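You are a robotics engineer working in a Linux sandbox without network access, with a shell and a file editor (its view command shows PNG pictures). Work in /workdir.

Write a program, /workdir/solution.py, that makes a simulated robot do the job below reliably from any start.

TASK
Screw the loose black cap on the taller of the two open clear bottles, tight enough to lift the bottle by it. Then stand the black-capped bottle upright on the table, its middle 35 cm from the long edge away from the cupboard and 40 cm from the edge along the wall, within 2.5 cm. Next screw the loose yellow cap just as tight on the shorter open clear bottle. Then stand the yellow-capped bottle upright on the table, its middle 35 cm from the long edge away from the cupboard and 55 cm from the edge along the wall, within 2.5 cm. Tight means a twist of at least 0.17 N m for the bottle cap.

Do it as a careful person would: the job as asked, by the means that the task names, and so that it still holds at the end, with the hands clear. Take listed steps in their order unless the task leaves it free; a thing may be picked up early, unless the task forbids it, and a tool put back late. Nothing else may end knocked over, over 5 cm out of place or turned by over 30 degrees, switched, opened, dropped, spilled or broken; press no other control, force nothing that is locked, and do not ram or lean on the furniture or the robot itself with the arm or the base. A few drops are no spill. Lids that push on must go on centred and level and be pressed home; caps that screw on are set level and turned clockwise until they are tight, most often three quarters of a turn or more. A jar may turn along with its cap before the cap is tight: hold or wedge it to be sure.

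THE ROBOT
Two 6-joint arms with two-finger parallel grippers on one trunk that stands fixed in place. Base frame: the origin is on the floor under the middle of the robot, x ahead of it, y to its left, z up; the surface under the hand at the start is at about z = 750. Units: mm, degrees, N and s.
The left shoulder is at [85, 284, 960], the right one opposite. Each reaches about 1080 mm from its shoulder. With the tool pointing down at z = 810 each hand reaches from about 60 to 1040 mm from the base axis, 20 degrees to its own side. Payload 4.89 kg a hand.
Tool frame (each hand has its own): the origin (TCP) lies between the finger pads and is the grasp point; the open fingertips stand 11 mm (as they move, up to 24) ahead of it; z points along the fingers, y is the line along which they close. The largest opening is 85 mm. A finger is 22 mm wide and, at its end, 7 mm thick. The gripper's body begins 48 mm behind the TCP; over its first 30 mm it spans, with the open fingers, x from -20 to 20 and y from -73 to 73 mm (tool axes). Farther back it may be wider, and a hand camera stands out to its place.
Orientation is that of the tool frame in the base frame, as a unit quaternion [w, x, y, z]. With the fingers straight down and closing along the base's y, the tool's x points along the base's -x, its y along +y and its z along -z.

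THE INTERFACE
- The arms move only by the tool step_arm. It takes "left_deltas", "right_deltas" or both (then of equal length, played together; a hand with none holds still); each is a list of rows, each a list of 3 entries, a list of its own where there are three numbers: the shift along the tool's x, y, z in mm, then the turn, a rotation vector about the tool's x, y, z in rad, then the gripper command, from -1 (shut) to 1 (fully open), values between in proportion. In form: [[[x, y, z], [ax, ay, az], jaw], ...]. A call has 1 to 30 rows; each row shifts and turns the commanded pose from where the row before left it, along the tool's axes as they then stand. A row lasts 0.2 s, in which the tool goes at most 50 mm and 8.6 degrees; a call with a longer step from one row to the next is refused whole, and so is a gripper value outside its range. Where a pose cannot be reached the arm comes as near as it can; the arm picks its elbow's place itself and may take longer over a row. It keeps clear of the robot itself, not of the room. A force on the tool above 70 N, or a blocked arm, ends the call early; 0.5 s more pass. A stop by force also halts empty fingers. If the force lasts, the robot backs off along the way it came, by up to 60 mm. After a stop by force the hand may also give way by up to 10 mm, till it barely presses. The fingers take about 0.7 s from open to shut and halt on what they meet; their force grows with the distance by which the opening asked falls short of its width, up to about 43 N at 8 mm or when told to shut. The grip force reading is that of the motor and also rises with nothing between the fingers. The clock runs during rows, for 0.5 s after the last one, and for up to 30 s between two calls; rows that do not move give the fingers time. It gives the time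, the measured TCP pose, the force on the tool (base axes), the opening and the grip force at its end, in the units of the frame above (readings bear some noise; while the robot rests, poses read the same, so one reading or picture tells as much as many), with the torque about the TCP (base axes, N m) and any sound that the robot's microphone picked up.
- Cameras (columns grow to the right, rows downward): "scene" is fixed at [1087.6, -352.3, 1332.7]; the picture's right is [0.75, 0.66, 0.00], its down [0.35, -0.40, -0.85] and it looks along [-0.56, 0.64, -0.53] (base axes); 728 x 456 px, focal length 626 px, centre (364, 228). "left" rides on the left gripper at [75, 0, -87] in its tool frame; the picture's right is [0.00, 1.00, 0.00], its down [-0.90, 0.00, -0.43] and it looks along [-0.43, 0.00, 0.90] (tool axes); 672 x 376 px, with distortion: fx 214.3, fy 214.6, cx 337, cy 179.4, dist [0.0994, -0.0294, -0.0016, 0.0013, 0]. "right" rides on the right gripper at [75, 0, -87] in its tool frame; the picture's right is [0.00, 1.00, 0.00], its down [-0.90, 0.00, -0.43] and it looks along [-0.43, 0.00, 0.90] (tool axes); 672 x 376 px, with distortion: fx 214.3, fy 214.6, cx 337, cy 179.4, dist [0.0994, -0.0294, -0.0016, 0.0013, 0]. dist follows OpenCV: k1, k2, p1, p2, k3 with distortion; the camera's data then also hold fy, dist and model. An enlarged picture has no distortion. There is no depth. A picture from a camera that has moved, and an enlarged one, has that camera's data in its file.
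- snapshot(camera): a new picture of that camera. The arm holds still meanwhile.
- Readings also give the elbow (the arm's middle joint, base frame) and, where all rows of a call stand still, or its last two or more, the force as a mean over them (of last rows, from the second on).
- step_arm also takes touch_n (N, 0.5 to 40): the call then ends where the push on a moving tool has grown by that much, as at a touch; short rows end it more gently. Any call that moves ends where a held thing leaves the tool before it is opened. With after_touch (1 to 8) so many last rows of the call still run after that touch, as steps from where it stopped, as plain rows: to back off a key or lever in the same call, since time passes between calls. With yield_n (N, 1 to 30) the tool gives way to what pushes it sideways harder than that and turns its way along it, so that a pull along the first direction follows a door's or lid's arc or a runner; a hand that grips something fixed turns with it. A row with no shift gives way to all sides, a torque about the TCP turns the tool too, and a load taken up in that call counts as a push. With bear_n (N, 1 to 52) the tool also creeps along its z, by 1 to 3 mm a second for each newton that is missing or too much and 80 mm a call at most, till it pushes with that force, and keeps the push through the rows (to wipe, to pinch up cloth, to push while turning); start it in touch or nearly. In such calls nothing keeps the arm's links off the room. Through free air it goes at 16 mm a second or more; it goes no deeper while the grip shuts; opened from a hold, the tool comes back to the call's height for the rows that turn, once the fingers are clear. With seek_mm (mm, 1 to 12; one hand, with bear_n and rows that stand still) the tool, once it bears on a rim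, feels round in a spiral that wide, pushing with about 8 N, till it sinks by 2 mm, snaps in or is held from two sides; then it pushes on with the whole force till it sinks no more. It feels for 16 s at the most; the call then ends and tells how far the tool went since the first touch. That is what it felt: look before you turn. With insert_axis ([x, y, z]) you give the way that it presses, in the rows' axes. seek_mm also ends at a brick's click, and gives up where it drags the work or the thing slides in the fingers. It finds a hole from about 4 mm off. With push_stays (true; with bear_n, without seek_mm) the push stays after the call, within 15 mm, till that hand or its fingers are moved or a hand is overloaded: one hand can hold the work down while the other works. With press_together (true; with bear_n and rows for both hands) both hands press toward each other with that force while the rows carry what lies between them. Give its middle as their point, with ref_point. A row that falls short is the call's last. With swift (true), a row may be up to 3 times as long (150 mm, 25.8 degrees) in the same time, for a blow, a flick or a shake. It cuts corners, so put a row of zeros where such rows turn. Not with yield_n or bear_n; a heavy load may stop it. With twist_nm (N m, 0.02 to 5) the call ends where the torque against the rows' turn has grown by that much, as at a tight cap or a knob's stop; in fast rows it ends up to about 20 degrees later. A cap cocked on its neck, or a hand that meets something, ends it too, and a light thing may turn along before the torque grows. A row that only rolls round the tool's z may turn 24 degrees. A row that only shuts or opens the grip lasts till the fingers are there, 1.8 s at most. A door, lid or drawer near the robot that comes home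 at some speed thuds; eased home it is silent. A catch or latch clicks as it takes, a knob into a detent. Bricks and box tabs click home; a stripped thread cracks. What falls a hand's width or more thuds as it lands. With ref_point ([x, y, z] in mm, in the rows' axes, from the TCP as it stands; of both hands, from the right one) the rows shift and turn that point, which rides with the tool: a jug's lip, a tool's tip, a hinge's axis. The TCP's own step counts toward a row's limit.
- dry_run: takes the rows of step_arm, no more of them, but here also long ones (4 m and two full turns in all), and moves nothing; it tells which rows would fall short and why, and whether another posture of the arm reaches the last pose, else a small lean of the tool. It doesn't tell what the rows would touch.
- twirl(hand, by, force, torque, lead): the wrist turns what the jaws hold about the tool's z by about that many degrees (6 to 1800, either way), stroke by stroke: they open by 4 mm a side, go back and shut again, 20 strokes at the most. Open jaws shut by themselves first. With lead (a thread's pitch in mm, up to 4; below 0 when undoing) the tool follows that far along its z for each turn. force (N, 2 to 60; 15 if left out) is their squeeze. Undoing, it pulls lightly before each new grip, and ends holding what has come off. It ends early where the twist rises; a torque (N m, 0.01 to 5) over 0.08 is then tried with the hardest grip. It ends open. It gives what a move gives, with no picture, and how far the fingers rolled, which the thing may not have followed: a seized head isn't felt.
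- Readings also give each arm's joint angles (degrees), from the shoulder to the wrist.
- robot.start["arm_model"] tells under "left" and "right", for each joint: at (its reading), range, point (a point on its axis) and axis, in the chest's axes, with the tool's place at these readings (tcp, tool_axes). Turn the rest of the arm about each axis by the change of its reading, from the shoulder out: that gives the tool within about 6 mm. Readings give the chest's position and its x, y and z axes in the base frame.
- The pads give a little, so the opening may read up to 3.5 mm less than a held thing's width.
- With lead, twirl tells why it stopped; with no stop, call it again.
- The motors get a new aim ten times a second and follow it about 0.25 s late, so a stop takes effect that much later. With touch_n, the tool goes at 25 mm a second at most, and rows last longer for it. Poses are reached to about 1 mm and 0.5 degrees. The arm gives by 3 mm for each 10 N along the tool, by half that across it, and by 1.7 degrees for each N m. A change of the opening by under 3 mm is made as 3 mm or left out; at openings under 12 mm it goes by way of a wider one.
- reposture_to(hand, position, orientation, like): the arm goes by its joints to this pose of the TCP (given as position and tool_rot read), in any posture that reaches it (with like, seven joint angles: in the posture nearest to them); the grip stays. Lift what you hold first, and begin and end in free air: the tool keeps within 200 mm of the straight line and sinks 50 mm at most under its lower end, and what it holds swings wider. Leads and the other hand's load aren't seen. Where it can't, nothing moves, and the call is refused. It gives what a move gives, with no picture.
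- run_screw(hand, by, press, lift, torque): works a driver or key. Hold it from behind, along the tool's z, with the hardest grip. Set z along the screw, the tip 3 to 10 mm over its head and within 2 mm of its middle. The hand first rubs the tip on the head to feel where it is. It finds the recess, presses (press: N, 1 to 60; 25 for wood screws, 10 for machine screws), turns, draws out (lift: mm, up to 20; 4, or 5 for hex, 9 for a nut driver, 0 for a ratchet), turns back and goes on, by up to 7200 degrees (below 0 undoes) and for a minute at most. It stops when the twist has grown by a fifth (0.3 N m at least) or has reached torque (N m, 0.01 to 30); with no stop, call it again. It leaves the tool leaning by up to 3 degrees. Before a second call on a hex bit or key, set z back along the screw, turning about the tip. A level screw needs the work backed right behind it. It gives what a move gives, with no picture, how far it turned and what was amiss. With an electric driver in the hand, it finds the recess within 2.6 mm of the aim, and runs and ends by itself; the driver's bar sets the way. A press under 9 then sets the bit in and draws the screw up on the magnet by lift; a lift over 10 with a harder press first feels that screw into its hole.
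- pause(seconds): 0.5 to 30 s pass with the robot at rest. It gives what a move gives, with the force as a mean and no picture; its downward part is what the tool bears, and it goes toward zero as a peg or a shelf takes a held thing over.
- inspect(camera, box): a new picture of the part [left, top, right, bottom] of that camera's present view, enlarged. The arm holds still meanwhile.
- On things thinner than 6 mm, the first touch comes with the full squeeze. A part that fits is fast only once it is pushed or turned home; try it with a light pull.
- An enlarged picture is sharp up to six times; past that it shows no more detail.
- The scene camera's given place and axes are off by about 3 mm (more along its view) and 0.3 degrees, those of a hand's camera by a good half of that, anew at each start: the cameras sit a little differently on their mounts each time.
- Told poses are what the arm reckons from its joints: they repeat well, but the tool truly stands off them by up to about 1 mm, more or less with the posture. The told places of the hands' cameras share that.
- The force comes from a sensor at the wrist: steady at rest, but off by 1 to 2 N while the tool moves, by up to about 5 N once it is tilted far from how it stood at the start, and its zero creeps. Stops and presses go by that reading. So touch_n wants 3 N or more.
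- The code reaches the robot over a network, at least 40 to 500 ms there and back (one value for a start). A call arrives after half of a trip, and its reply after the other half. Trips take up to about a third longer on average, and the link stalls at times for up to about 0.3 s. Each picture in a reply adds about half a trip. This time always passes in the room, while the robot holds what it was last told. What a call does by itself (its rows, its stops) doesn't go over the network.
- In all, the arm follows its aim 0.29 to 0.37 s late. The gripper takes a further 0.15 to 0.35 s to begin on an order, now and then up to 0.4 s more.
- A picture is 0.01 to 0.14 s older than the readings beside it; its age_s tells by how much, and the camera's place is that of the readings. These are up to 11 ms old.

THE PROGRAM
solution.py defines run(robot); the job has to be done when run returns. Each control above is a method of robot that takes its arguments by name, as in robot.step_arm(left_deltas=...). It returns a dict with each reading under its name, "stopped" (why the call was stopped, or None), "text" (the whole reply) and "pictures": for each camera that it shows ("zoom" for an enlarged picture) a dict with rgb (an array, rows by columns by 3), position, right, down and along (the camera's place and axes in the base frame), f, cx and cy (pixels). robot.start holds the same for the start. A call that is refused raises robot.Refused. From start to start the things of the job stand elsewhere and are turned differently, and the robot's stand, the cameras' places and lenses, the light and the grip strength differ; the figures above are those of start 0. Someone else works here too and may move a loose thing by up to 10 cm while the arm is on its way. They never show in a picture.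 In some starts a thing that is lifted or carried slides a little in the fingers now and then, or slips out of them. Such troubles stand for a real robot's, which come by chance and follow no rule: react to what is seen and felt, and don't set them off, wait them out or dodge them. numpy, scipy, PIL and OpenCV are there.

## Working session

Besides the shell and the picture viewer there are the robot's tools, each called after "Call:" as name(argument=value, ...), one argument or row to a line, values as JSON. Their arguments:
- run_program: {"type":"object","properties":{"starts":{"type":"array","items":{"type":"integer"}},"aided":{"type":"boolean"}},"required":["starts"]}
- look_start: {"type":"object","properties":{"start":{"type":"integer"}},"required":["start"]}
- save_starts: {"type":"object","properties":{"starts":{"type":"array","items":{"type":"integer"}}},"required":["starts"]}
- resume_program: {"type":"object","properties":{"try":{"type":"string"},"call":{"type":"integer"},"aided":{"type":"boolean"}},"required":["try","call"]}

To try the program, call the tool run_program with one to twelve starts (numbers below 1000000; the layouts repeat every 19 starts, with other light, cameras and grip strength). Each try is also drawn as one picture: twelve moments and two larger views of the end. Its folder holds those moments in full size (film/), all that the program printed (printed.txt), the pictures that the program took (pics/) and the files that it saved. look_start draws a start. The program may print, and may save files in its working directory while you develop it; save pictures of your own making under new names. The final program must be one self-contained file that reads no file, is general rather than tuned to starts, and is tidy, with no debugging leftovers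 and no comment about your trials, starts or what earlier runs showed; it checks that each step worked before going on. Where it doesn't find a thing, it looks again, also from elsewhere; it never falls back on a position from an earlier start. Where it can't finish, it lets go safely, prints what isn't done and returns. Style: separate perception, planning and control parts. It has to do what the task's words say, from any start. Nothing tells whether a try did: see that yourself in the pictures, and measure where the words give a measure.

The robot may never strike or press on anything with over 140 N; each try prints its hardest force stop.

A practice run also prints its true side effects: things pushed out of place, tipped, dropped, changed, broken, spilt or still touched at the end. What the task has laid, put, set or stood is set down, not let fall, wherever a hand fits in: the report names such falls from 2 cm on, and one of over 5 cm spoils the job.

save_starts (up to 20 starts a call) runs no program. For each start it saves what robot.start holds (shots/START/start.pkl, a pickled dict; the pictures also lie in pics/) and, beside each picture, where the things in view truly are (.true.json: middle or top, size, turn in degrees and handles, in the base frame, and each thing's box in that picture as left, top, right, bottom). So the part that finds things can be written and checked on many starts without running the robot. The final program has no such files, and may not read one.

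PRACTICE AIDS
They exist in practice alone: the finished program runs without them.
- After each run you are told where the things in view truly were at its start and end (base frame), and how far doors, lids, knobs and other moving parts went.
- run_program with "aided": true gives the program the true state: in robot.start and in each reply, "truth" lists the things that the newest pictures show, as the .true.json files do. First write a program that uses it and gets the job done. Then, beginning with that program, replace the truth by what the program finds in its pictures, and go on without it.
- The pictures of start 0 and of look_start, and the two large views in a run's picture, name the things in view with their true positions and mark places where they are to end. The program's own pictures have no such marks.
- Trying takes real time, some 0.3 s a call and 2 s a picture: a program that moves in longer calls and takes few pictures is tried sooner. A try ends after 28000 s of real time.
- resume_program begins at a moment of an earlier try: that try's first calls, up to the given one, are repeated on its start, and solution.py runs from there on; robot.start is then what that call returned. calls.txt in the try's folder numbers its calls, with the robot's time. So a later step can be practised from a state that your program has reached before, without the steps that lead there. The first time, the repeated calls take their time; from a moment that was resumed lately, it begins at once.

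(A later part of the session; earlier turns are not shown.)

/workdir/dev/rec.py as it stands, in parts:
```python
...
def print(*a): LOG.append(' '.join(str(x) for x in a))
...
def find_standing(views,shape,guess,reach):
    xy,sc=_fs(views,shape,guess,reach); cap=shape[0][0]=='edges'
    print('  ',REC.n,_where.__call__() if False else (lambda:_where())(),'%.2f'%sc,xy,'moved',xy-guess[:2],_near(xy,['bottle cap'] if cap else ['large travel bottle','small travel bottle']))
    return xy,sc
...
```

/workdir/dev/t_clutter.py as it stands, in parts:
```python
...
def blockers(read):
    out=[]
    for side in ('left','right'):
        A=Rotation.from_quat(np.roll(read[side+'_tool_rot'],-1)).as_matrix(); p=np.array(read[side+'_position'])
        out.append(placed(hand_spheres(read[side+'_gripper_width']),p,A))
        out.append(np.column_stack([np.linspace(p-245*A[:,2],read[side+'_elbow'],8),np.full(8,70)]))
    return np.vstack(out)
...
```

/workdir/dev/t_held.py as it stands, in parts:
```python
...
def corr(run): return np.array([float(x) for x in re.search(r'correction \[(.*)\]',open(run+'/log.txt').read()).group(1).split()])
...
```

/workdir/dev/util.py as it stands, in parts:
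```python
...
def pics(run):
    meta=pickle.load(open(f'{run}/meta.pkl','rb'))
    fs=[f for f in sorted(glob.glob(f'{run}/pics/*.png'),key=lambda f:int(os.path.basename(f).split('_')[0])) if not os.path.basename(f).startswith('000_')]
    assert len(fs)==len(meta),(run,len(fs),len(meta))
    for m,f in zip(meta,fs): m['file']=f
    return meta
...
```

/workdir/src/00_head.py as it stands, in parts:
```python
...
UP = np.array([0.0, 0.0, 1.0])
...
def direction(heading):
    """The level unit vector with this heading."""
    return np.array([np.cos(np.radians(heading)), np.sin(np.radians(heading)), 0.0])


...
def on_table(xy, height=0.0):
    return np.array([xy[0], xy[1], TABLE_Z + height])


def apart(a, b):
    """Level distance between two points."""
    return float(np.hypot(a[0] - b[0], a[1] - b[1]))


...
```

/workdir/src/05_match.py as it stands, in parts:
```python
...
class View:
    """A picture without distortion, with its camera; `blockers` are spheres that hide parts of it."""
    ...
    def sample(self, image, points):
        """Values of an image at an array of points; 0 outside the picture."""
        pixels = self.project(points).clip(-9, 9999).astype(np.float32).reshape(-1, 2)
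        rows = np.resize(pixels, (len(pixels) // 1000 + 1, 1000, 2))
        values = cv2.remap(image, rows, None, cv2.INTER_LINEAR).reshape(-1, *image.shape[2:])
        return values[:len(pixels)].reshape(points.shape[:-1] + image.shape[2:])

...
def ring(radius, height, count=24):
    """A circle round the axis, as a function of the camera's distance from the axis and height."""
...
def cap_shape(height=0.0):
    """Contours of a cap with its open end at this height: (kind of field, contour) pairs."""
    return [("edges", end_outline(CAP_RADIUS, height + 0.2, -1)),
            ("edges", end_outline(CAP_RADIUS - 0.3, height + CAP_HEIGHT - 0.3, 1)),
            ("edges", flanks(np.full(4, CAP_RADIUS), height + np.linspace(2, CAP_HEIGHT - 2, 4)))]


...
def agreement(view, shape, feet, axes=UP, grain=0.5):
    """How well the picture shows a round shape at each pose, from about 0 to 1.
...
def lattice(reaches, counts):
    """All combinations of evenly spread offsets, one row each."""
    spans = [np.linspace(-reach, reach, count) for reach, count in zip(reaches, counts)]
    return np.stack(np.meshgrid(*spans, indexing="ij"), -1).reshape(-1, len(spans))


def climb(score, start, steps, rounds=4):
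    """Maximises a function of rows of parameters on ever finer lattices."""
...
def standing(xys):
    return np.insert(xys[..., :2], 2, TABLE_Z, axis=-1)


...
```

```bash
cd /workdir; cat src/30_ctrl.py src/40_job.py
```

```text
# --------------------------------------------------------------------------------------
# Control
# --------------------------------------------------------------------------------------

STILL = (np.zeros(3), np.zeros(3))


class Link:
    """The robot's controls, with the newest readings."""

    def __init__(self, robot):
        self.robot = robot
        self.readings = robot.start

    def act(self, control, **arguments):
        try:
            reply = getattr(self.robot, control)(**arguments)
        except self.robot.Refused as refusal:
            raise Setback(f"{control} was refused: {refusal}") from refusal
        self.readings = {**self.readings, **reply}
        return reply


class Hand:
    """Moves and readings of one hand, in the base frame."""

    def __init__(self, link, side):
        self.link, self.side = link, side
        self.jaw = 1.0

    def reading(self, name):
        return np.array(self.link.readings[f"{self.side}_{name}"], float)

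    @property
    def position(self):
        return self.reading("position")

    @property
    def axes(self):
        return Rotation.from_quat(np.roll(self.reading("tool_rot"), -1)).as_matrix()

    @property
    def width(self):
        return float(self.reading("gripper_width"))

    def spheres(self):
        """The outline of the hand and the forearm."""
        forearm = np.linspace(self.position - 245 * self.axes[:, 2], self.reading("elbow"), 8)
        return np.vstack([placed(hand_spheres(self.width), self.position, self.axes), np.insert(forearm, 3, 66, 1)])

    def holds(self, radius):
        return self.jaw == -1 and -4.0 < self.width - 2 * radius < 2.5

    def play(self, steps, **options):
        """Plays (shift, turn) steps; gives the reason if they were stopped early."""
        rows = [[[float(v) for v in shift], [float(v) for v in turn], self.jaw] for shift, turn in steps]
        for first in range(0, len(rows), 30):
            reply = self.link.act("step_arm", **{f"{self.side}_deltas": rows[first:first + 30]}, **options)
            if reply["stopped"]:
                return reply["stopped"]
        return None

    def steps_to(self, position, axes, stride):
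        start, way = self.axes, position - self.position
        turn = Rotation.from_matrix(start.T @ axes).as_rotvec()
        count = int(max(np.linalg.norm(way) / stride, np.degrees(np.linalg.norm(turn)) / 8)) + 1
        return [((start @ Rotation.from_rotvec(turn * k / count).as_matrix()).T @ way / count, turn / count)
                for k in range(count)]

    def move(self, position, axes=None, stride=40.0):
        """Goes straight to a pose through free air."""
        axes = self.axes if axes is None else axes
        for _ in range(2):
            stop = self.play(self.steps_to(position, axes, stride))
            if stop:
                raise Setback(f"the {self.side} hand was stopped: {stop}")
            if np.linalg.norm(position - self.position) < 2.5:
                return
        raise Setback(f"the {self.side} hand did not get where it was sent")

    def rise_to(self, height, stride=40.0):
        if self.position[2] < height - 3:
            self.move(np.r_[self.position[:2], height], stride=stride)

    def feel(self, position, axes, force=4.0, stride=3.0):
        """Goes slowly toward a pose; tells whether something was touched on the way."""
        return bool(self.play(self.steps_to(position, axes, stride), touch_n=force))

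    def reposture(self, position, axes, angles):
        """Goes by the joints to a pose, in the posture nearest to these angles."""
        orientation = np.roll(Rotation.from_matrix(axes).as_quat(), 1)
        self.link.act("reposture_to", hand=self.side, position=position.tolist(),
                      orientation=orientation.tolist(), like=angles.tolist())

    def set_opening(self, opening):
        """The opening for the moves to come."""
        self.jaw = float(np.clip(opening / 42.5 - 1, -1, 1))

    def open_to(self, opening):
        self.set_opening(opening)
        self.play([STILL])

    def grasp(self, radius, name):
        self.open_to(0.0)
        if not self.holds(radius):
            raise Setback(f"the {self.side} hand did not get the {name}: it shut to {self.width:.0f} mm")

    def twist(self):
        """The torque that works against a clockwise turn, at rest."""
        return float(np.mean([self.link.act("pause", seconds=0.5)[f"{self.side}_torque"][2] for _ in range(2)]))


class Camera:
    """Takes views; `carrier` is the hand that it rides on, if any."""

    def __init__(self, link, name, hands, carrier=None):
        self.link, self.name, self.hands, self.carrier = link, name, hands, carrier
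        self.correction = np.zeros(3)
        self.first = self.developed(link.readings["pictures"][name])
        position, axes = self.frame()
        self.mount = axes.T @ (self.first.position - position), axes.T @ self.first.axes

    def frame(self):
        return (self.carrier.position, self.carrier.axes) if self.carrier else (np.zeros(3), np.eye(3))

    def developed(self, picture):
        return View(picture, self.correction, np.vstack([hand.spheres() for hand in self.hands]))

    def whole(self):
        return self.developed(self.link.act("snapshot", camera=self.name)["pictures"][self.name])

    def close_up(self, points):
        """An enlarged view of the part of the picture that shows these points."""
        position, axes = self.frame()
        local = (points.reshape(-1, 3) - position - axes @ self.mount[0]) @ axes @ self.mount[1]
        size = np.array(self.first.rgb.shape[1::-1])
        pixels = (local[:, :2] / np.maximum(local[:, 2:], 1.0) * self.first.focal + self.first.centre).clip(0, size)
        extent = size * np.clip((np.ptp(pixels, axis=0) / size).max(), 1 / 6, 0.9)
        corner = ((pixels.min(0) + pixels.max(0) - extent) / 2).clip(0, size - extent)
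        box = [int(value) for value in (*corner, *(corner + extent))]
        return self.developed(self.link.act("inspect", camera=self.name, box=box)["pictures"]["zoom"])

    def view_of(self, foot, radius, height):
        """An enlarged view of an upright column."""
        return self.close_up(foot + radius * BALL[:, None] * [1, 1, 0.2] + np.array([[0], [height]]) * UP)

    def outlook(self, table):
        """The whole picture and enlarged views of the two halves of the work area."""
        across, (first, last) = WORK_AREA
        halves = (first, (first + last) / 2 + 30), ((first + last) / 2 - 30, last)
        return [self.whole()] + [self.close_up(table.grid(across, half, 40) + 40 * UP) for half in halves]


ATTEMPTS = 14
PLACE_TOLERANCE = 14.0
SNUG_TWIST = 0.15           # ends the free run of a cap
TIGHT_TWIST = 0.33
LEAST_TURN, MOST_TURN = 200.0, 900.0
PARKING = (np.array([540.0, -280.0, 980.0]), side_axes(50, 32))
LOOKOUTS = [(np.array(position, float), top_axes(heading, lean)) for position, heading, lean in (
    ((600, 330, 1130), -15, 15), ((760, 0, 1130), 0, 10),
    ((660, 380, 1060), -45, 20), ((600, 20, 1060), 20, 20),
    ((800, 280, 1100), 0, 0), ((700, -40, 1080), 50, 15))]


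class Job:
    """Does the steps in their order; after a setback it looks anew and goes on from what it sees."""

    def __init__(self, robot):
        self.link = Link(robot)
        hands = self.top, self.holder = Hand(self.link, "left"), Hand(self.link, "right")
        self.top_camera = Camera(self.link, "left", hands, self.top)
        self.holder_camera = Camera(self.link, "right", hands, self.holder)
        self.scene_camera = Camera(self.link, "scene", hands)
        self.planner = Planner(robot.start)
        self.table = self.layout = None
        self.attempt = 0
        self.holder_turned = False
        self.turned = {}        # how far each cap that sits on its neck has been turned
        self.picked = {}        # the pose at which each cap was taken from the table
        self.tries = dict.fromkeys(ITEMS, 0)
        self.tight = set()
        self.placed = set()

    def run(self):
        """Gives the steps that are not done."""
        for self.attempt in range(ATTEMPTS):
            try:
                self.clear_hands()
                self.survey()
                if len(self.placed) == len(ITEMS):
                    return []
                for item in ITEMS:
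                    if item not in self.tight:
                        self.screw_on(item)
                    if item not in self.placed:
                        self.stand(item)
            except Setback as setback:
                print(f"Looking again: {setback}.")
        with suppress(Setback):
            self.clear_hands()
        return ([f"screwing the {item.colour} cap on the {item.name}" for item in ITEMS if item not in self.tight]
                + [f"standing the {item.name} at its place" for item in ITEMS if item not in self.placed])

    # Looking

    def survey(self):
        """Looks over the table with all cameras, each time from other places."""
        first = 2 * self.attempt % len(LOOKOUTS)
        self.top.move(*LOOKOUTS[first])
        self.park_holder()
        cameras = self.top_camera, self.holder_camera, self.scene_camera
        self.table = self.table or find_table([view for camera in cameras for view in (camera.first, camera.whole())])
        if not self.table:
            raise Setback("the table's edges were not found")
        outlooks = [camera.outlook(self.table) for camera in cameras]
        self.top.move(*LOOKOUTS[first + 1])
        outlooks.append(self.top_camera.outlook(self.table))
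        self.layout = Survey(outlooks, self.table).layout(self.turned)
        self.turned = {item: self.turned.get(item, 0.0) for item in self.layout.capped}
        self.placed = {item for item, xy in self.layout.bottles.items()
                       if item in self.tight and apart(xy, self.table.place(item.place)) < PLACE_TOLERANCE}
        for item in ITEMS:
            if item not in self.layout.bottles:
                raise Setback(f"the {item.name} was not found")
        if self.layout.caps and not self.top_camera.correction.any():
            self.calibrate(list(self.layout.caps.values())[-1 - self.attempt % len(self.layout.caps)])

    def calibrate(self, cap):
        """Finds how the left camera sits on its mount, by looking at a cap from several sides."""
        views = []
        for heading, beyond in ((-80, 0), (0, -60), (0, 90), (80, 0)):
            self.travel(on_table(cap, 165) + beyond * direction(heading), top_axes(heading))
            views.append(self.top_camera.view_of(on_table(cap), 32, CAP_HEIGHT))
        correction = camera_correction(views, cap_shape(), cap)
        if correction is None:
            raise Setback("a cap was not seen at one place from all sides")
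        self.top_camera.correction = correction

    def see_cap(self, item):
        """Renews a loose cap's place from a close view."""
        view = self.top_camera.view_of(on_table(self.layout.caps[item]), 32, CAP_HEIGHT)
        xy, score = find_standing([view], cap_shape(), self.layout.caps[item], 14.0)
        if score < CAP_SEEN:
            raise Setback(f"the {item.colour} cap is no longer where it was")
        self.layout.caps[item] = xy
        return xy

    def see_bottle(self, item, camera):
        """Renews a bottle's place from a close view."""
        view = camera.view_of(on_table(self.layout.bottles[item]), item.radius + 16, item.height)
        xy, score = find_standing([view], bottle_shape(item, item in self.turned), self.layout.bottles[item], 12.0)
        if score < BOTTLE_SEEN:
            raise Setback(f"the {item.name} no longer stands where it was")
        self.layout.bottles[item] = xy
        return xy

    def see_neck(self, item, heading):
        """The middle of a held bottle's rim, from two sides."""
        xy, views = self.layout.bottles[item], []
        for side in (-1, 1):
            self.travel(on_table(xy, item.height + 65), top_axes(heading + side * STROKE / 2))
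            views.append(self.top_camera.view_of(on_table(xy), item.radius + 6, item.height))
        xy, score = find_standing(views, bottle_shape(item, item in self.turned), xy, 8.0)
        if score < BOTTLE_SEEN:
            raise Setback(f"the neck of the {item.name} was not seen")
        self.layout.bottles[item] = xy
        return on_table(xy, item.height)

    def check_held_cap(self):
        """Makes sure that the cap still sits in the fingers as it was taken."""
        top = self.top
        foot = top.position + CAP_DEPTH * top.axes[:, 2]
        offset, score = find_held_cap(self.top_camera.view_of(foot, 22, CAP_HEIGHT), foot, top.axes)
        if not top.holds(CAP_RADIUS) or score < HELD_CAP_SEEN or abs(offset) > 2.0:
            raise Setback("the cap has slid in the fingers")

    # Getting about

    def room(self, **left_out):
        return Room.of(self.layout, **left_out).plus(spheres=self.holder.spheres())

    def travel(self, position, axes):
        """Takes the left hand up, across and down to a pose; gently, if it holds something."""
        top = self.top
        stride = 14.0 if top.jaw == -1 else 40.0
        height = crossing_height(self.room(), top.width, (top.position, top.axes), (position, axes))
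        top.rise_to(height, stride)
        top.move(np.r_[position[:2], height], axes, stride)
        if height > position[2] + 0.5:
            top.move(position, axes, min(stride, 25.0))

    def make_way(self):
        """Takes the left hand above where the right one moves."""
        self.top.rise_to(TABLE_Z + 260)
        self.top.move(*LOOKOUTS[0])

    def park_holder(self):
        if self.holder_turned:
            self.holder.move(*PARKING)
        else:
            self.holder.reposture(*PARKING, self.planner.holder.solve(*PARKING, SIDE_POSTURE))
            self.holder_turned = True

    def clear_hands(self):
        """Opens both hands and lifts them off the things."""
        top, holder = self.top, self.holder
        if top.position[2] < TABLE_Z + 240:
            top.open_to(max(top.width, TOP_OPENING))
            top.move(top.position + 50 * UP, stride=12)
            top.rise_to(TABLE_Z + 260)
        if holder.position[2] < TABLE_Z + 170:
            self.make_way()
            if holder.jaw == -1:
                holder.open_to(holder.width + 8)
                holder.open_to(holder.width + 24)
                holder.move(holder.position - HOLD_BACK * direction(heading_of(holder.axes[:, 2])), stride=12)
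            holder.rise_to(TABLE_Z + 200)
            self.park_holder()
        top.set_opening(85.0)

    def set_down(self, position, axes):
        """Lowers what the left hand holds until it stands, about at this pose, and lets it go."""
        self.top.feel(position - 6 * UP, axes, force=3.5, stride=1.5)
        self.top.open_to(self.top.width + 8)
        self.top.open_to(TOP_OPENING)

    # Standing a bottle

    def stand(self, item):
        goal = self.table.place(item.place)
        for other in ITEMS:
            if other != item and apart(self.layout.bottles[other], goal) < 70:
                self.carry(other, self.planner.spot_aside(self.layout, other))
        self.carry(item, goal)
        self.placed.add(item)
        print(f"The {item.name} stands at its place.")

    def plan_carry(self, item, target):
        plan = target is not None and self.planner.carry(self.layout, item, self.layout.bottles[item], target)
        if not plan:
            raise Setback(f"no free way was found for the {item.name}")
        return plan

    def carry(self, item, target):
        """Lifts a bottle by its cap or its neck and stands it at a spot."""
        top, radius = self.top, CAP_RADIUS if item in self.turned else NECK_RADIUS
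        grip, path = self.plan_carry(item, target)
        top.set_opening(grip.opening)
        self.travel(grip.position(path[0]) + 100 * UP, grip.axes)
        top.move(grip.position(self.see_bottle(item, self.top_camera)) + 35 * UP, grip.axes, stride=20)
        origin = self.see_bottle(item, self.top_camera)
        if top.feel(grip.position(origin), grip.axes):
            raise Setback(f"the fingers met the {item.name} too early")
        top.grasp(radius, item.name)
        try:
            top.move(grip.position(origin) + CARRY_LIFT * UP, grip.axes, stride=3)
            for xy in path[1:]:
                top.move(grip.position(xy) + CARRY_LIFT * UP, grip.axes, stride=14)
            if not top.holds(radius):
                raise Setback(f"the {item.name} slipped from the fingers")
        finally:
            if top.width > NECK_RADIUS:
                self.set_down(np.r_[top.position[:2], grip.position(target)[2]], grip.axes)
        top.move(top.position + 50 * UP, stride=12)
        self.layout.bottles[item] = target
        if apart(self.see_bottle(item, self.top_camera), target) > 7:
            raise Setback(f"the {item.name} stands off its spot")

    # Screwing a cap on

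    def screw_on(self, item):
        if item not in self.turned and item not in self.layout.caps:
            raise Setback(f"the {item.colour} cap was not found")
        heading = self.ready_bottle(item)
        self.take_hold(item, heading)
        rim, axes = self.see_neck(item, heading), top_axes(heading + STROKE / 2)
        if item in self.turned:
            self.take_seated_cap(item, rim, axes)
        else:
            self.pick_cap(item)
            self.seat_cap(item, rim, axes)
        seat = self.top.position
        if not self.turn_tight(item, seat, axes):
            self.unscrew(item, seat, heading)
            self.put_cap_back(item, rim)
            raise Setback(f"the {item.colour} cap did not run true on its thread")
        self.tight.add(item)
        self.clear_hands()
        print(f"The {item.colour} cap is tight.")

    def ready_bottle(self, item):
        """Moves a bottle if it can't be capped where it is, or if that keeps failing; gives the heading to hold it."""
        self.tries[item] += 1
        heading = self.planner.hold(self.layout, item, self.layout.bottles[item])
        if heading is None or self.tries[item] % 4 == 0:
            self.carry(item, self.planner.spot_to_cap(self.layout, item))
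            heading = self.planner.hold(self.layout, item, self.layout.bottles[item])
        if heading is None:
            raise Setback(f"there is no room to hold the {item.name}")
        return heading

    def take_hold(self, item, heading):
        """Holds a bottle from the side with the right hand."""
        holder, grip, back = self.holder, grip_from_side(item, heading), -HOLD_BACK * direction(heading)
        self.make_way()
        holder.set_opening(grip.opening)
        holder.move(grip.position(self.layout.bottles[item]) + back + HOLD_RISE * UP, grip.axes)
        before = grip.position(self.see_bottle(item, self.holder_camera)) + back
        holder.move(before + 20 * UP, grip.axes, stride=25)
        holder.move(before, grip.axes, stride=8)
        if holder.feel(grip.position(self.see_bottle(item, self.holder_camera)), grip.axes, force=6, stride=5):
            holder.move(before, grip.axes, stride=8)
            raise Setback(f"the right hand met something at the {item.name}")
        holder.grasp(item.radius, item.name)

    def pick_cap(self, item):
        top, pick = self.top, self.planner.cap_grip(self.layout.caps[item], self.room(but_cap=item))
        if pick is None:
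            raise Setback(f"there is no room to take the {item.colour} cap")
        top.set_opening(pick.opening)
        self.travel(pick.position(self.layout.caps[item]) + 120 * UP, pick.axes)
        top.move(pick.position(self.see_cap(item)) + 28 * UP, pick.axes, stride=25)
        self.picked[item] = pick.position(self.see_cap(item)), pick.axes
        if top.feel(*self.picked[item]):
            raise Setback(f"the fingers met the {item.colour} cap too early")
        top.grasp(CAP_RADIUS, f"{item.colour} cap")
        del self.layout.caps[item]

    def seat_cap(self, item, rim, axes):
        """Sets the held cap level on the neck; puts it back if that fails."""
        top, on_rim = self.top, rim + CAP_DEPTH * UP
        try:
            top.move(top.position + 15 * UP, stride=5)
            self.travel(on_rim + 25 * UP, axes)
            top.move(on_rim + 6 * UP, axes, stride=8)
            self.check_held_cap()
            top.feel(on_rim - (SEAT_DEPTH + 4) * UP, axes, stride=2)
            if on_rim[2] - top.position[2] < SEAT_DEPTH - 3:
                top.play([STILL] * 3, bear_n=6, seek_mm=4)
            if not top.holds(CAP_RADIUS) or abs(on_rim[2] - top.position[2] - SEAT_DEPTH) > 3.5:
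                raise Setback("the cap did not sink onto the neck")
        except Setback:
            if top.holds(CAP_RADIUS):
                self.put_cap_back(item, rim)
            raise
        self.turned[item] = 0.0

    def put_cap_back(self, item, rim):
        position, axes = self.picked[item]
        self.top.rise_to(rim[2] + CAP_DEPTH + 20, stride=6)
        self.travel(position + 15 * UP, axes)
        self.set_down(position, axes)

    def take_seated_cap(self, item, rim, axes):
        seat = rim + (CAP_DEPTH - SEAT_DEPTH) * UP
        self.top.set_opening(TOP_OPENING)
        self.top.move(seat + 25 * UP, axes, stride=12)
        if self.top.feel(seat, axes):
            raise Setback(f"the fingers met the {item.colour} cap too early")
        self.top.grasp(CAP_RADIUS, f"{item.colour} cap")

    def regrip(self, seat, axes):
        self.top.open_to(2 * CAP_RADIUS + 8)
        self.top.move(seat, axes)
        self.top.grasp(CAP_RADIUS, "cap")

    def turn_tight(self, item, seat, axes):
        """Turns the held cap clockwise until it is tight; tells whether it got so after a likely turn."""
        top, snug = self.top, False
        while self.turned[item] < MOST_TURN:
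            if not self.holder.holds(item.radius):
                raise Setback(f"the {item.name} is no longer held")
            start, zero = heading_of(top.axes[:, 1]), top.twist()
            tight = snug and self.press_home(zero)
            snug = not snug and self.run_down(zero)
            self.turned[item] += wrapped(start - heading_of(top.axes[:, 1]))
            if tight:
                return self.turned[item] > LEAST_TURN
            self.regrip(seat, axes)
        return False

    def unscrew(self, item, seat, heading):
        """Turns a cap back until its thread is free, and keeps hold of it."""
        step = -UP * THREAD_PITCH * 4 / 360, -UP * np.radians(4)
        for _ in range(int(min(self.turned[item], 400) / STROKE) + 2):
            self.regrip(seat, top_axes(heading - STROKE / 2))
            self.top.play([step] * int(STROKE / 4))
        if self.top.feel(self.top.position + 14 * UP, self.top.axes, force=8):
            raise Setback(f"the {item.colour} cap does not come off")
        del self.turned[item]

    def run_down(self, zero):
        """One quick stroke; tells whether the cap began to resist."""
        step = UP * (THREAD_PITCH * 4 / 360 + 0.03), UP * np.radians(4)
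        stopped = self.top.play([step] * int(STROKE / 4), twist_nm=SNUG_TWIST)
        return bool(stopped) or self.top.twist() - zero > 0.1

    def press_home(self, zero):
        """One slow stroke, with the twist read at rest; tells whether the cap got tight."""
        twists = []
        for _ in range(int(STROKE / 3)):
            self.top.play([(0 * UP, UP * np.radians(2))])
            twists.append(self.top.twist() - zero)
            if twists[-1] > TIGHT_TWIST:
                return True
        return np.median(twists[-8:]) > 0.22


def run(robot):
    undone = Job(robot).run()
    print("Not done: " + "; ".join(undone) + "." if undone else "The job is done.")
```

```bash
cd /workdir; cat dev/rec.py dev/util.py dev/ld.py dev/e5.py dev/v_sel.py dev/t_plan.py dev/t_clutter.py dev/t_held.py
```

```text
# ---- practice recorder (not part of the final program) ----
import pickle,builtins,sys,traceback
LOG=[]
def print(*a): LOG.append(' '.join(str(x) for x in a))
np.set_printoptions(precision=1,suppress=True)
def _where():
    f=sys._getframe(2); names=[]
    while f:
        if 'self' in f.f_locals and isinstance(f.f_locals['self'],Job): names.append(f.f_code.co_name)
        f=f.f_back
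    return '<'.join(n for n in names if n not in('run','h'))
class Rec:
    def __init__(s,robot):
        s.robot=robot; s.Refused=robot.Refused; s.start=robot.start; s.meta=[]; s.n=0; s.last=robot.start; s.truth=None; s.calls=[]
    def __getattr__(s,name):
        def f(**k):
            s.n+=1; w=_where(); r=getattr(s.robot,name)(**k)
            if 'left_position' in r:
                s.last=r
                ex=[l for l in r['text'].split('\n') if not l.startswith(('left_','right_','chest','time_s','left joints','right joints')) and 'as much as was asked' not in l and 'amount asked' not in l]
                if ex: print('  !',s.n,r['time_s'],w,name,ex,r['left_position'],r['left_gripper_width'],r['right_gripper_width'])
                s.calls.append((s.n,w,name,{a:b for a,b in k.items() if 'deltas' not in a},{a:b for a,b in r.items() if a.startswith(('left','right','time','stopped'))}))
            if r.get('truth'): s.truth=r['truth']
            for c,p in r.get('pictures',{}).items():
                s.meta.append(dict(n=s.n,tag=w,camera=k.get('camera'),kind=c,cam={a:b for a,b in p.items() if a!='rgb'},truth=r.get('truth'),read={a:b for a,b in s.last.items() if a.startswith(('left','right','time'))}))
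            return r
        return f
REC=None
def _near(xy,names=None):
    c=[t for t in (REC.truth or []) if 'centre' in t and (t['name'] in names if names else True)]
    if not c: return ''
    t=min(c,key=lambda t:apart(t['centre'],xy)); return 'err %s z %s tilt %s'%(np.array(xy[:2])-t['centre'][:2],t['centre'][2],t.get('tilt'))
_fs=find_standing
def find_standing(views,shape,guess,reach):
    xy,sc=_fs(views,shape,guess,reach); cap=shape[0][0]=='edges'
    print('  ',REC.n,_where.__call__() if False else (lambda:_where())(),'%.2f'%sc,xy,'moved',xy-guess[:2],_near(xy,['bottle cap'] if cap else ['large travel bottle','small travel bottle']))
    return xy,sc
_cc=camera_correction
def camera_correction(*a):
    r=_cc(*a); print('  correction',r); return r
_lay=Survey.layout
def _layout(self,capped):
    L=_lay(self,capped); print('  ',REC.n,'layout t',REC.last['time_s'],L.table.corner,round(L.table.heading,2),{k.colour:v for k,v in L.bottles.items()},{k.colour:v for k,v in L.caps.items()},[k.colour for k in L.capped],L.clutter.n); return L
Survey.layout=_layout
def _wrap(name,after):
    g=getattr(Job,name)
    def h(self,*a,**k):
        r=g(self,*a,**k); print('  ',REC.n,name,after(self,r,*a)); return r
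    setattr(Job,name,h)
_wrap('seat_cap',lambda s,r,item,rim,*a:s.top.position-rim-CAP_DEPTH*UP)
_fh=find_held_cap
def find_held_cap(*a):
    r=_fh(*a); print('  ',REC.n,'held cap',np.array(r)*[1,100]); return r
_wrap('run_down',lambda s,r,z:(r,float(round(s.top.reading('torque')[2]-z,2)),s.top.reading('wrist_force')))
_wrap('press_home',lambda s,r,z:(r,float(round(s.top.reading('torque')[2]-z,2)),s.top.reading('wrist_force')))
_wrap('turn_tight',lambda s,r,item,*a:(r,round(s.turned[item])))
_run=run
def run(robot):
    global REC
    REC=Rec(robot)
    try: _run(REC)
    except Exception: print('CRASH',traceback.format_exc())
    finally:
        open('log.txt','w').write('\n'.join(LOG)+'\n'); builtins.print([l.replace('Looking again: ','')[:100] for l in LOG if l.startswith(('Looking','Not done','The job','CRASH'))][-6:],REC.last['time_s'])
        pickle.dump(REC.meta,open('meta.pkl','wb')); pickle.dump(REC.calls,open('calls.pkl','wb'))
import pickle, json, numpy as np, cv2
from PIL import Image, ImageDraw
def load(i): return pickle.load(open(f'/workdir/shots/{i}/start.pkl','rb'))
def truth(i):
    T={}
    for c in ['scene','left','right']:
        for t in json.load(open(f'/workdir/shots/{i}/pics/000_{c}.true.json'))['things']:
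            T[(t['name'],tuple(t.get('centre',t.get('top',[]))))]=t
    return list(T.values())
def proj(p,X):
    X=np.asarray(X,float)-p['position']
    x=X@p['right']; y=X@p['down']; z=X@p['along']
    x=x/z;y=y/z
    if 'dist' in p:
        k1,k2,p1,p2,k3=p['dist']; r2=x*x+y*y; s=1+k1*r2+k2*r2*r2+k3*r2**3
        x,y=x*s+2*p1*x*y+p2*(r2+2*x*x), y*s+p1*(r2+2*y*y)+2*p2*x*y
    return np.stack([p['cx']+p['f']*x,p['cy']+p.get('fy',p['f'])*y],-1)
def ortho(p,x0,x1,y0,y1,z=750,res=1.0):
    X,Y=np.meshgrid(np.arange(x0,x1,res),np.arange(y0,y1,res),indexing='ij')
    uv=proj(p,np.stack([X,Y,0*X+z],-1)).astype(np.float32)
    return cv2.remap(p['rgb'],uv[...,0],uv[...,1],cv2.INTER_LINEAR)
def montage(ims,n,scale=1):
    w=max(i.shape[1] for i in ims);h=max(i.shape[0] for i in ims)
    M=np.zeros((h*((len(ims)+n-1)//n),w*n,3),np.uint8)
    for j,im in enumerate(ims):
        if im.ndim==2: im=np.dstack([im]*3)
        M[(j//n)*h:(j//n)*h+im.shape[0],(j%n)*w:(j%n)*w+im.shape[1]]=im
    return Image.fromarray(cv2.resize(M,None,fx=scale,fy=scale,interpolation=cv2.INTER_AREA if scale<1 else cv2.INTER_CUBIC))
import glob,os
def pics(run):
    meta=pickle.load(open(f'{run}/meta.pkl','rb'))
    fs=[f for f in sorted(glob.glob(f'{run}/pics/*.png'),key=lambda f:int(os.path.basename(f).split('_')[0])) if not os.path.basename(f).startswith('000_')]
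    assert len(fs)==len(meta),(run,len(fs),len(meta))
    for m,f in zip(meta,fs): m['file']=f
    return meta
def pic(m): return dict(m['cam'],rgb=np.array(Image.open(m['file']).convert('RGB')))
import sys,time,glob; sys.path.insert(0,'/workdir/dev')
from util import *
exec(''.join(open(f).read() for f in sorted(glob.glob('/workdir/src/[0-2]*.py'))))
np.set_printoptions(precision=2,suppress=True,linewidth=200)
def tfind(m,name,near=None):
    c=[np.array(t['centre']) for t in m['truth'] if t['name']==name]
    if near is not None: c.sort(key=lambda x:np.linalg.norm(x-near))
    return c[0] if c else None
NAMES=['large travel bottle','small travel bottle']
def draw(view,shape,foot,axis=UP,im=None,col=(0,255,0)):
    im=np.ascontiguousarray(np.clip(view.rgb*1.5,0,255).astype(np.uint8)) if im is None else im
    sight=view.position-foot; up=np.array([[sight@axis]]); tw=sight-up[0,0]*axis; away=np.array([[np.linalg.norm(tw)]]); tw=tw/away[0,0]
    fr=np.array([tw,np.cross(axis,tw),axis])
    for kind,c in shape:
        p,n,u=c(away,up); px=view.project(foot+np.stack(p,-1)[0]@fr)[np.asarray(u[0],bool)]
        for a in px:
            if abs(a).max()<5000: cv2.circle(im,(int(round(a[0])),int(round(a[1]))),1,col,-1)
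    return im

def run(robot):
    link=Link(robot); L=Hand(link,'left'); R=Hand(link,'right'); L.jaw=R.jaw=-1.
    np.set_printoptions(precision=1,suppress=True)
    A=L.axes; depth=26.2; foot=L.position+depth*A[:,2]; foot[:2]=[803,159]
    B=A@Rotation.from_rotvec([0,np.radians(TILT),0]).as_matrix()
    hover=foot-depth*B[:,2]+2*UP
    L.move(hover,B,5); print('touch',L.feel(hover-24*UP,B,4,2),L.position-hover+8*UP)
    if L.position[2]-hover[2]>-14: print(L.play([STILL]*3,bear_n=6,seek_mm=4),L.position-hover+8*UP)
    seat=L.position; tot=0
    def show():
        r=link.act('snapshot',camera='right'); print([(t['name'][:6],t['centre'],t['tilt']) for t in r['truth'] if 'tilt' in t and abs(t['centre'][1]-159)<20])
    show()
    for k in range(6):
        z=L.twist(); h=heading_of(L.axes[:,1])
        st=L.play([(UP*.066,UP*np.radians(4))]*20,twist_nm=.15); tw=[L.twist()-z]
        if st:
            for j in range(12):
                L.play([(0*UP,UP*np.radians(2))]); tw.append(L.twist()-z)
                if tw[-1]>.33: break
        tot+=wrapped(h-heading_of(L.axes[:,1])); print(k,round(tot),bool(st),np.round(np.array(tw)*100),L.reading('wrist_force'),L.position-seat,link.readings['text'].count('crack'))
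        L.open_to(32); show()
        if tw[-1]>.33: break
        L.move(seat,B); L.open_to(0)
from ld import *
ims=[]
for a in sys.argv[2:]:
    run,ns=a.split(':'); ms={m['n']:m for m in pics(glob.glob(f'/workdir/runs/{run}')[0])}
    for n in ns.split(','):
        m=ms[int(n)]; im=np.ascontiguousarray(np.clip(pic(m)['rgb']*1.5,0,255).astype(np.uint8)); cv2.putText(im,f"{run[-6:]} {m['n']} {m['tag'][:22]}",(4,16),0,.55,(0,255,0)); ims.append(im)
n=int(sys.argv[1]); montage(ims,n,min(1,1900/(n*ims[0].shape[1]))).save('a.png')
from ld import *
exec(open('/workdir/src/40_job.py').read().split('class Job')[0])
for i in range(19):
    s=load(i); T=truth(i); P=Planner(s)
    if i==0: print([P.top.reaches_down(*l) for l in LOOKOUTS],P.holder.solve(*PARKING,SIDE_POSTURE))
    g=lambda n:[np.array(t['centre'][:2]) for t in T if t['name']==n and (n!='bottle cap' or t['centre'][2]<770)]
    caps=sorted(g('bottle cap'),key=lambda c:-c[1]); bots=[g('large travel bottle')[0],g('small travel bottle')[0]]
    table=Table(caps[0]+[-120,370],0.)
    jar=np.array([on_table(table.place((360+a,800+b)),z) for a in range(-30,31,10) for b in range(-30,31,10) for z in range(8,60,10)])
    L=Layout(table,dict(zip(ITEMS,bots)),dict(zip(ITEMS,caps)),set(),cKDTree(jar))
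    out=[]
    for k,item in enumerate(ITEMS):
        t0=time.time(); xy=L.bottles[item]
        h=P.hold(L,item,xy)
        if h is None:
            xy=P.spot_to_cap(L,item); out.append(f'{bots[k]}->{xy}'); L.bottles[item]=xy; h=P.hold(L,item,xy)
        del L.caps[item]
        goal=table.place(item.place); c=P.carry(L,item,xy,goal); L.bottles[item]=goal
        out.append('H %.0f carry lean %.0f head %.0f n%d t%.1f |'%(h,np.degrees(np.arccos(-c[0].axes[2,2])),heading_of(c[0].axes[:,1])-90,len(c[1]),time.time()-t0))
    print(i,*out)
from ld import *
def blockers(read):
    out=[]
    for side in ('left','right'):
        A=Rotation.from_quat(np.roll(read[side+'_tool_rot'],-1)).as_matrix(); p=np.array(read[side+'_position'])
        out.append(placed(hand_spheres(read[side+'_gripper_width']),p,A))
        out.append(np.column_stack([np.linspace(p-245*A[:,2],read[side+'_elbow'],8),np.full(8,70)]))
    return np.vstack(out)
if __name__=='__main__':
  ims=[]
  for run in sorted(glob.glob('/workdir/runs/00[67]_*')):
    ms=[m for m in pics(run) if m['tag']=='survey' and m['kind']!='zoom']
    allT=[t for m in ms for t in m['truth']]
    top=[t for t in allT if t['name']=='table top'][0]['top']; corner=np.array(top[:2])+[-470,625]
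    views=[View(pic(m),blockers=blockers(m['read'])) for m in ms]
    t0=time.time(); T=find_table(views); P,n=find_clutter(views,T); print(run,T.corner-corner,T.heading,len(P),time.time()-t0)
    im=np.zeros((330,520,3),np.uint8)
    for p,k in sorted(zip(P.tolist(),n),key=lambda a:a[1]):
        d=np.array(p[:2])-corner; h=p[2]-750
        cv2.circle(im,(int(-d[1]/2),int(d[0]/2)),2,(255,int(h*1.8),0) if k>=3 else (0,int(h*1.8),255),-1)
    for t in allT:
        if 'centre' in t and 'size' in t: d=np.array(t['centre'][:2])-corner; cv2.circle(im,(int(-d[1]/2),int(d[0]/2)),int(min(t['size'][:2])/4),(255,255,255),1)
    cv2.rectangle(im,(0,0),(519,329),(90,90,90)); ims.append(im)
    if run.endswith('start3'): montage([np.clip(v.rgb*1.5*(0.3+0.7*v.clear[...,None])+(1-v.clear[...,None])*[0,40,0],0,255).astype(np.uint8) for v in views],2).save('b.png')
  montage(ims,3).save('a.png')
from t_clutter import *
import re
def corr(run): return np.array([float(x) for x in re.search(r'correction \[(.*)\]',open(run+'/log.txt').read()).group(1).split()])
if __name__=='__main__':
  for run in sorted(glob.glob('/workdir/runs/008_*')):
    out=[]
    for m in pics(run):
        if m['tag'].startswith('see_held'):
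            r=m['read']; A=Rotation.from_quat(np.roll(r['left_tool_rot'],-1)).as_matrix(); p=np.array(r['left_position'])
            if 'seat' not in m['tag']: depth=p[2]-750; out.append('|')
            out.append('%.1f(%.2f)'%find_held_cap(View(pic(m),corr(run),blockers=blockers(r)),p+depth*A[:,2],A))
    print(run,*out)
```

```bash
cd /workdir/dev; cat > t_pose.py <<'EOF'
from t_held import *
def mouth(radius):
    circle=ring(radius,0.1)
    def contour(away,up):
        p,n,u=circle(away,up); return p,n,u*(up<-0.25*away)
    return contour
for run in sorted(glob.glob('/workdir/runs/010_start12[0-9]')):
    out=[]
    for m in pics(run):
        if m['tag'].startswith('see_cap'):
            v=View(pic(m),corr(run),blockers=blockers(m['read'])); p=np.array(m['read']['left_position'])
            c=[t for t in m['truth'] if t['name']=='bottle cap']
            if not c: continue
            t=min(c,key=lambda t:apart(t['centre'],p)); g=np.array(t['centre'][:2])
            xy,s=find_standing([v],cap_shape(),g,10)
            hs=[agreement(v,[(k,mouth(r))],on_table(xy,16),-UP,grain)[0] for k,r,grain in(('edges',10.3,.5),('edges',10.3,.25),('edges',10.,.25),('lines',11,.5))]
            def fit(P,grain=.5):
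                ax=np.array([direction(h) for h in P[:,2]]); return agreement(v,cap_shape(),standing(P)+12*UP-8*ax,ax,grain)
            tr=np.r_[g,90]+lattice([10,10,82.5],[14,14,12]); P,sl=climb(fit,tr[fit(tr,1.).argmax()],[.8,.8,4])
            print(run[-3:],m['n'],int(p[2]-750),t.get('tilt'),'stand %.2f lie %.2f'%(s,sl),np.array(hs),P-np.r_[g,0] if sl>s else '',t.get('turn'))
EOF
python3 t_pose.py | awk '{k=$1" "$4; c[k]++; if(c[k]<=4) print}'
```

```text
120 58 147 0 stand 0.88 lie 0.37 [0.22 0.17 0.1  0.2 ]  None
120 60 54 0 stand 0.88 lie 0.52 [0.36 0.29 0.25 0.35]  None
120 193 147 0 stand 0.95 lie 0.41 [0.16 0.39 0.46 0.87]  None
120 195 53 0 stand 0.94 lie 0.46 [0.2  0.32 0.34 0.84]  None
121 44 146 0 stand 0.84 lie 0.42 [0.27 0.23 0.18 0.54]  None
121 46 54 0 stand 0.85 lie 0.50 [0.3  0.19 0.19 0.43]  None
121 168 146 0 stand 0.93 lie 0.44 [0.23 0.32 0.45 0.79]  None
121 170 55 0 stand 0.91 lie 0.44 [0.49 0.39 0.3  0.27]  None
122 43 146 0 stand 0.85 lie 0.45 [0.25 0.22 0.2  0.68]  None
122 45 54 0 stand 0.89 lie 0.49 [0.25 0.33 0.32 0.49]  None
122 89 147 180 stand 0.87 lie 0.45 [0.85 0.69 0.48 0.81]  None
122 91 53 180 stand 0.78 lie 0.55 [0.77 0.55 0.53 0.71]  None
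122 137 146 90 stand 0.45 lie 0.85 [0.08 0.05 0.05 0.27] [  0.13  -0.07 166.  ] None
122 192 146 90 stand 0.46 lie 0.85 [0.08 0.09 0.02 0.23] [  0.37   0.07 165.  ] None
122 233 146 90 stand 0.42 lie 0.84 [0.17 0.11 0.06 0.12] [  0.13   0.17 166.  ] None
122 276 146 90 stand 0.45 lie 0.85 [ 0.07  0.05 -0.01  0.25] [  0.17  -0.03 166.  ] None
123 43 146 0 stand 0.86 lie 0.41 [0.29 0.33 0.31 0.71]  None
123 45 54 0 stand 0.89 lie 0.50 [0.31 0.45 0.44 0.52]  None
123 165 146 0 stand 0.95 lie 0.44 [0.19 0.48 0.45 0.9 ]  None
123 167 55 0 stand 0.94 lie 0.49 [0.25 0.49 0.55 0.77]  None
124 59 146 0 stand 0.86 lie 0.41 [0.16 0.09 0.06 0.4 ]  None
124 61 55 0 stand 0.87 lie 0.50 [0.26 0.28 0.22 0.5 ]  None
124 187 147 0 stand 0.95 lie 0.40 [0.15 0.39 0.46 0.87]  None
124 189 54 0 stand 0.93 lie 0.47 [0.22 0.3  0.36 0.75]  None
125 45 146 0 stand 0.87 lie 0.45 [0.3  0.3  0.27 0.36]  None
125 47 55 0 stand 0.88 lie 0.51 [0.43 0.41 0.36 0.33]  None
125 170 147 0 stand 0.94 lie 0.40 [0.17 0.4  0.46 0.89]  None
125 172 54 0 stand 0.93 lie 0.46 [0.21 0.28 0.36 0.75]  None
126 58 146 0 stand 0.85 lie 0.47 [0.23 0.13 0.11 0.5 ]  None
126 60 55 0 stand 0.85 lie 0.51 [0.28 0.23 0.21 0.48]  None
126 179 146 0 stand 0.95 lie 0.45 [0.18 0.45 0.43 0.89]  None
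126 181 54 0 stand 0.94 lie 0.49 [0.19 0.38 0.38 0.86]  None
126 304 147 180 stand 0.93 lie 0.43 [0.82 0.79 0.66 0.91]  None
126 306 54 180 stand 0.71 lie 0.53 [0.74 0.56 0.56 0.68]  None
126 379 146 180 stand 0.92 lie 0.42 [0.8  0.71 0.64 0.87]  None
126 381 54 180 stand 0.86 lie 0.55 [0.75 0.55 0.52 0.72]  None
127 58 147 0 stand 0.83 lie 0.40 [0.31 0.21 0.21 0.45]  None
127 60 54 0 stand 0.87 lie 0.52 [0.42 0.26 0.23 0.36]  None
127 182 146 0 stand 0.93 lie 0.38 [0.19 0.36 0.48 0.85]  None
127 184 54 0 stand 0.92 lie 0.46 [0.36 0.35 0.37 0.51]  None
128 58 146 0 stand 0.86 lie 0.42 [0.33 0.37 0.31 0.35]  None
128 60 55 0 stand 0.88 lie 0.52 [0.47 0.43 0.36 0.32]  None
128 178 146 0 stand 0.94 lie 0.43 [0.25 0.46 0.52 0.86]  None
128 180 54 0 stand 0.91 lie 0.46 [0.37 0.28 0.36 0.59]  None
129 43 146 0 stand 0.87 lie 0.41 [0.29 0.29 0.3  0.68]  None
129 45 53 0 stand 0.90 lie 0.51 [0.34 0.44 0.46 0.5 ]  None
129 177 146 0 stand 0.95 lie 0.44 [0.18 0.4  0.41 0.88]  None
129 179 54 0 stand 0.95 lie 0.49 [0.23 0.47 0.51 0.82]  None
```

```bash
cd /workdir/dev; python3 v_sel.py 3 010_start122:89,91,137 010_start126:304,306,379
```

```text
(no output)
```

View /workdir/dev/a.png

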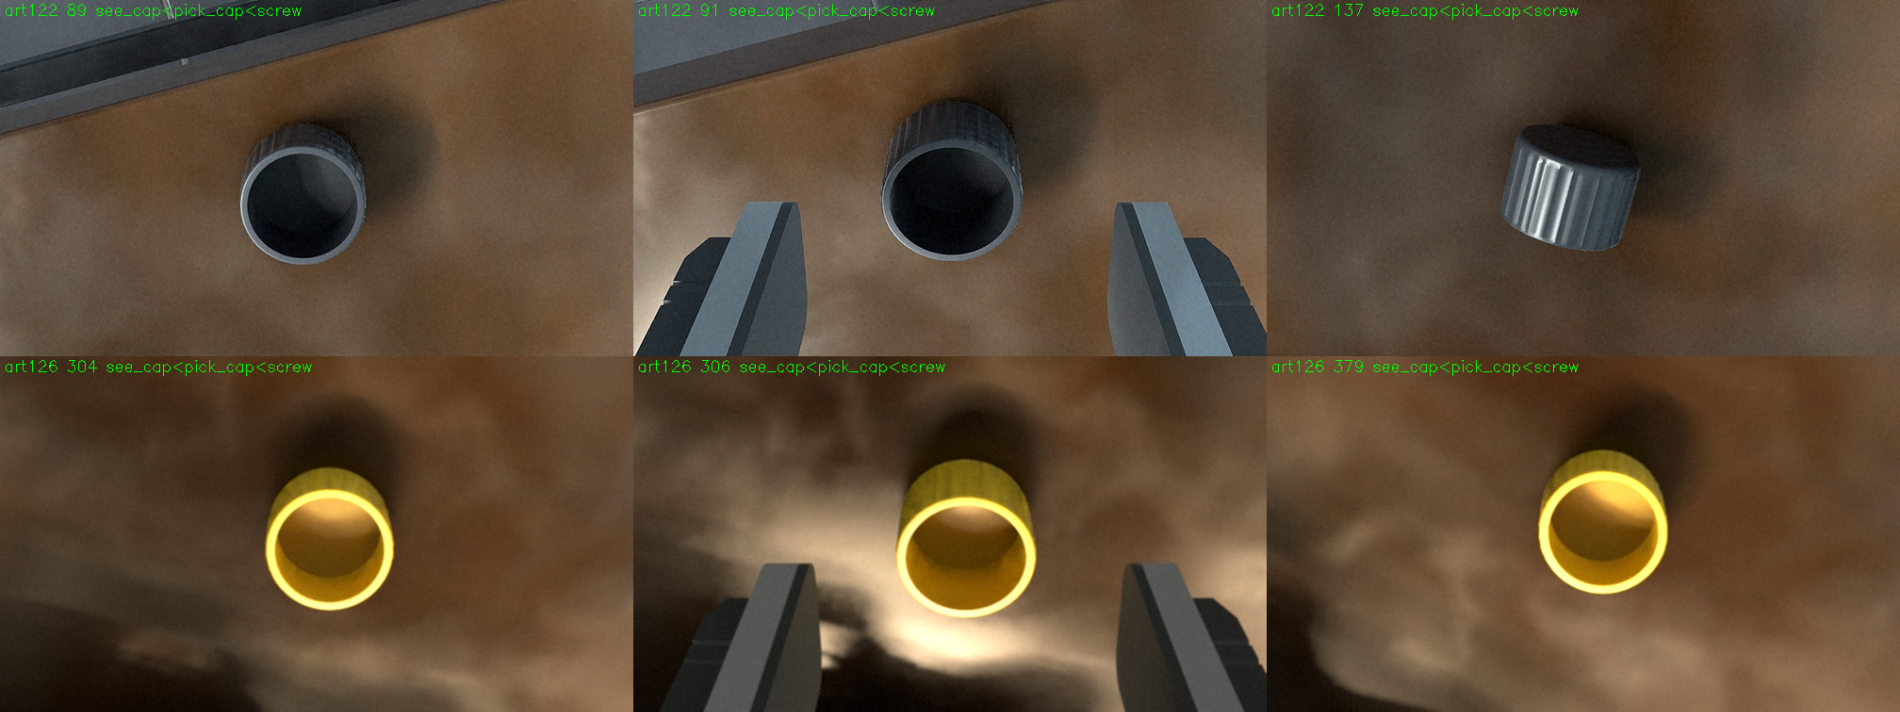

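```bash
cd /workdir/dev; cat > t_pose.py <<'EOF'
from t_held import *
import collections
R=collections.defaultdict(list)
for run in sorted(glob.glob('/workdir/runs/010_start1[23][0-9]'))+sorted(glob.glob('/workdir/runs/008_*')):
    for m in pics(run):
        if m['tag'].startswith('see_cap'):
            v=View(pic(m),corr(run),blockers=blockers(m['read'])); p=np.array(m['read']['left_position'])
            c=[t for t in m['truth'] if t['name']=='bottle cap']
            if not c: continue
            t=min(c,key=lambda t:apart(t['centre'],p)); g=np.array(t['centre'][:2])
            if t['tilt']==90: continue
            xy,s=find_standing([v],cap_shape(),g,4)
            a=np.radians(np.arange(0,360,10)); U=np.column_stack([np.cos(a),np.sin(a),0*a])
            prof=[v.sample(v.logs[...,1],on_table(xy,16)+r*U) for r in (11.1,10.6,9.5,8.5,7,5)]
            R[t['tilt'],'Y' if v.sample(v.logs[...,1]-v.logs[...,2],on_table(xy,16)[None])[0]>.45 else 'K',p[2]>850].append([np.median(prof[0]-q) for q in prof[1:]]+[np.std(np.r_[prof[2:]]) ])
for k,v in sorted(R.items()): v=np.array(v); print(k,len(v),v.min(0),v.max(0))
EOF
python3 t_pose.py
```

```text
(0, 'K', np.False_) 18 [-0.29 -0.38 -0.39 -0.41 -0.4   0.02] [ 0.05 -0.03 -0.03 -0.05 -0.04  0.33]
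(0, 'K', np.True_) 16 [-0.12 -0.21 -0.22 -0.19 -0.2   0.01] [ 0.02 -0.01 -0.   -0.    0.01  0.17]
(0, 'Y', np.False_) 18 [-0.1  -0.15 -0.16 -0.18 -0.18  0.02] [ 0.04  0.03  0.03 -0.01 -0.02  0.13]
(0, 'Y', np.True_) 20 [-0.08 -0.06 -0.06 -0.07 -0.08  0.  ] [-0.01 -0.01 -0.    0.01  0.02  0.05]
(180, 'K', np.False_) 1 [0.07 1.06 1.06 1.28 1.46 0.29] [0.07 1.06 1.06 1.28 1.46 0.29]
(180, 'K', np.True_) 1 [0.09 1.09 1.13 1.22 1.29 0.38] [0.09 1.09 1.13 1.22 1.29 0.38]
(180, 'Y', np.False_) 10 [0.02 0.81 0.94 1.01 1.15 0.22] [0.04 1.06 1.16 1.24 1.39 0.3 ]
(180, 'Y', np.True_) 10 [0.03 0.92 1.   1.1  1.35 0.28] [0.05 1.02 1.1  1.2  1.48 0.36]
```

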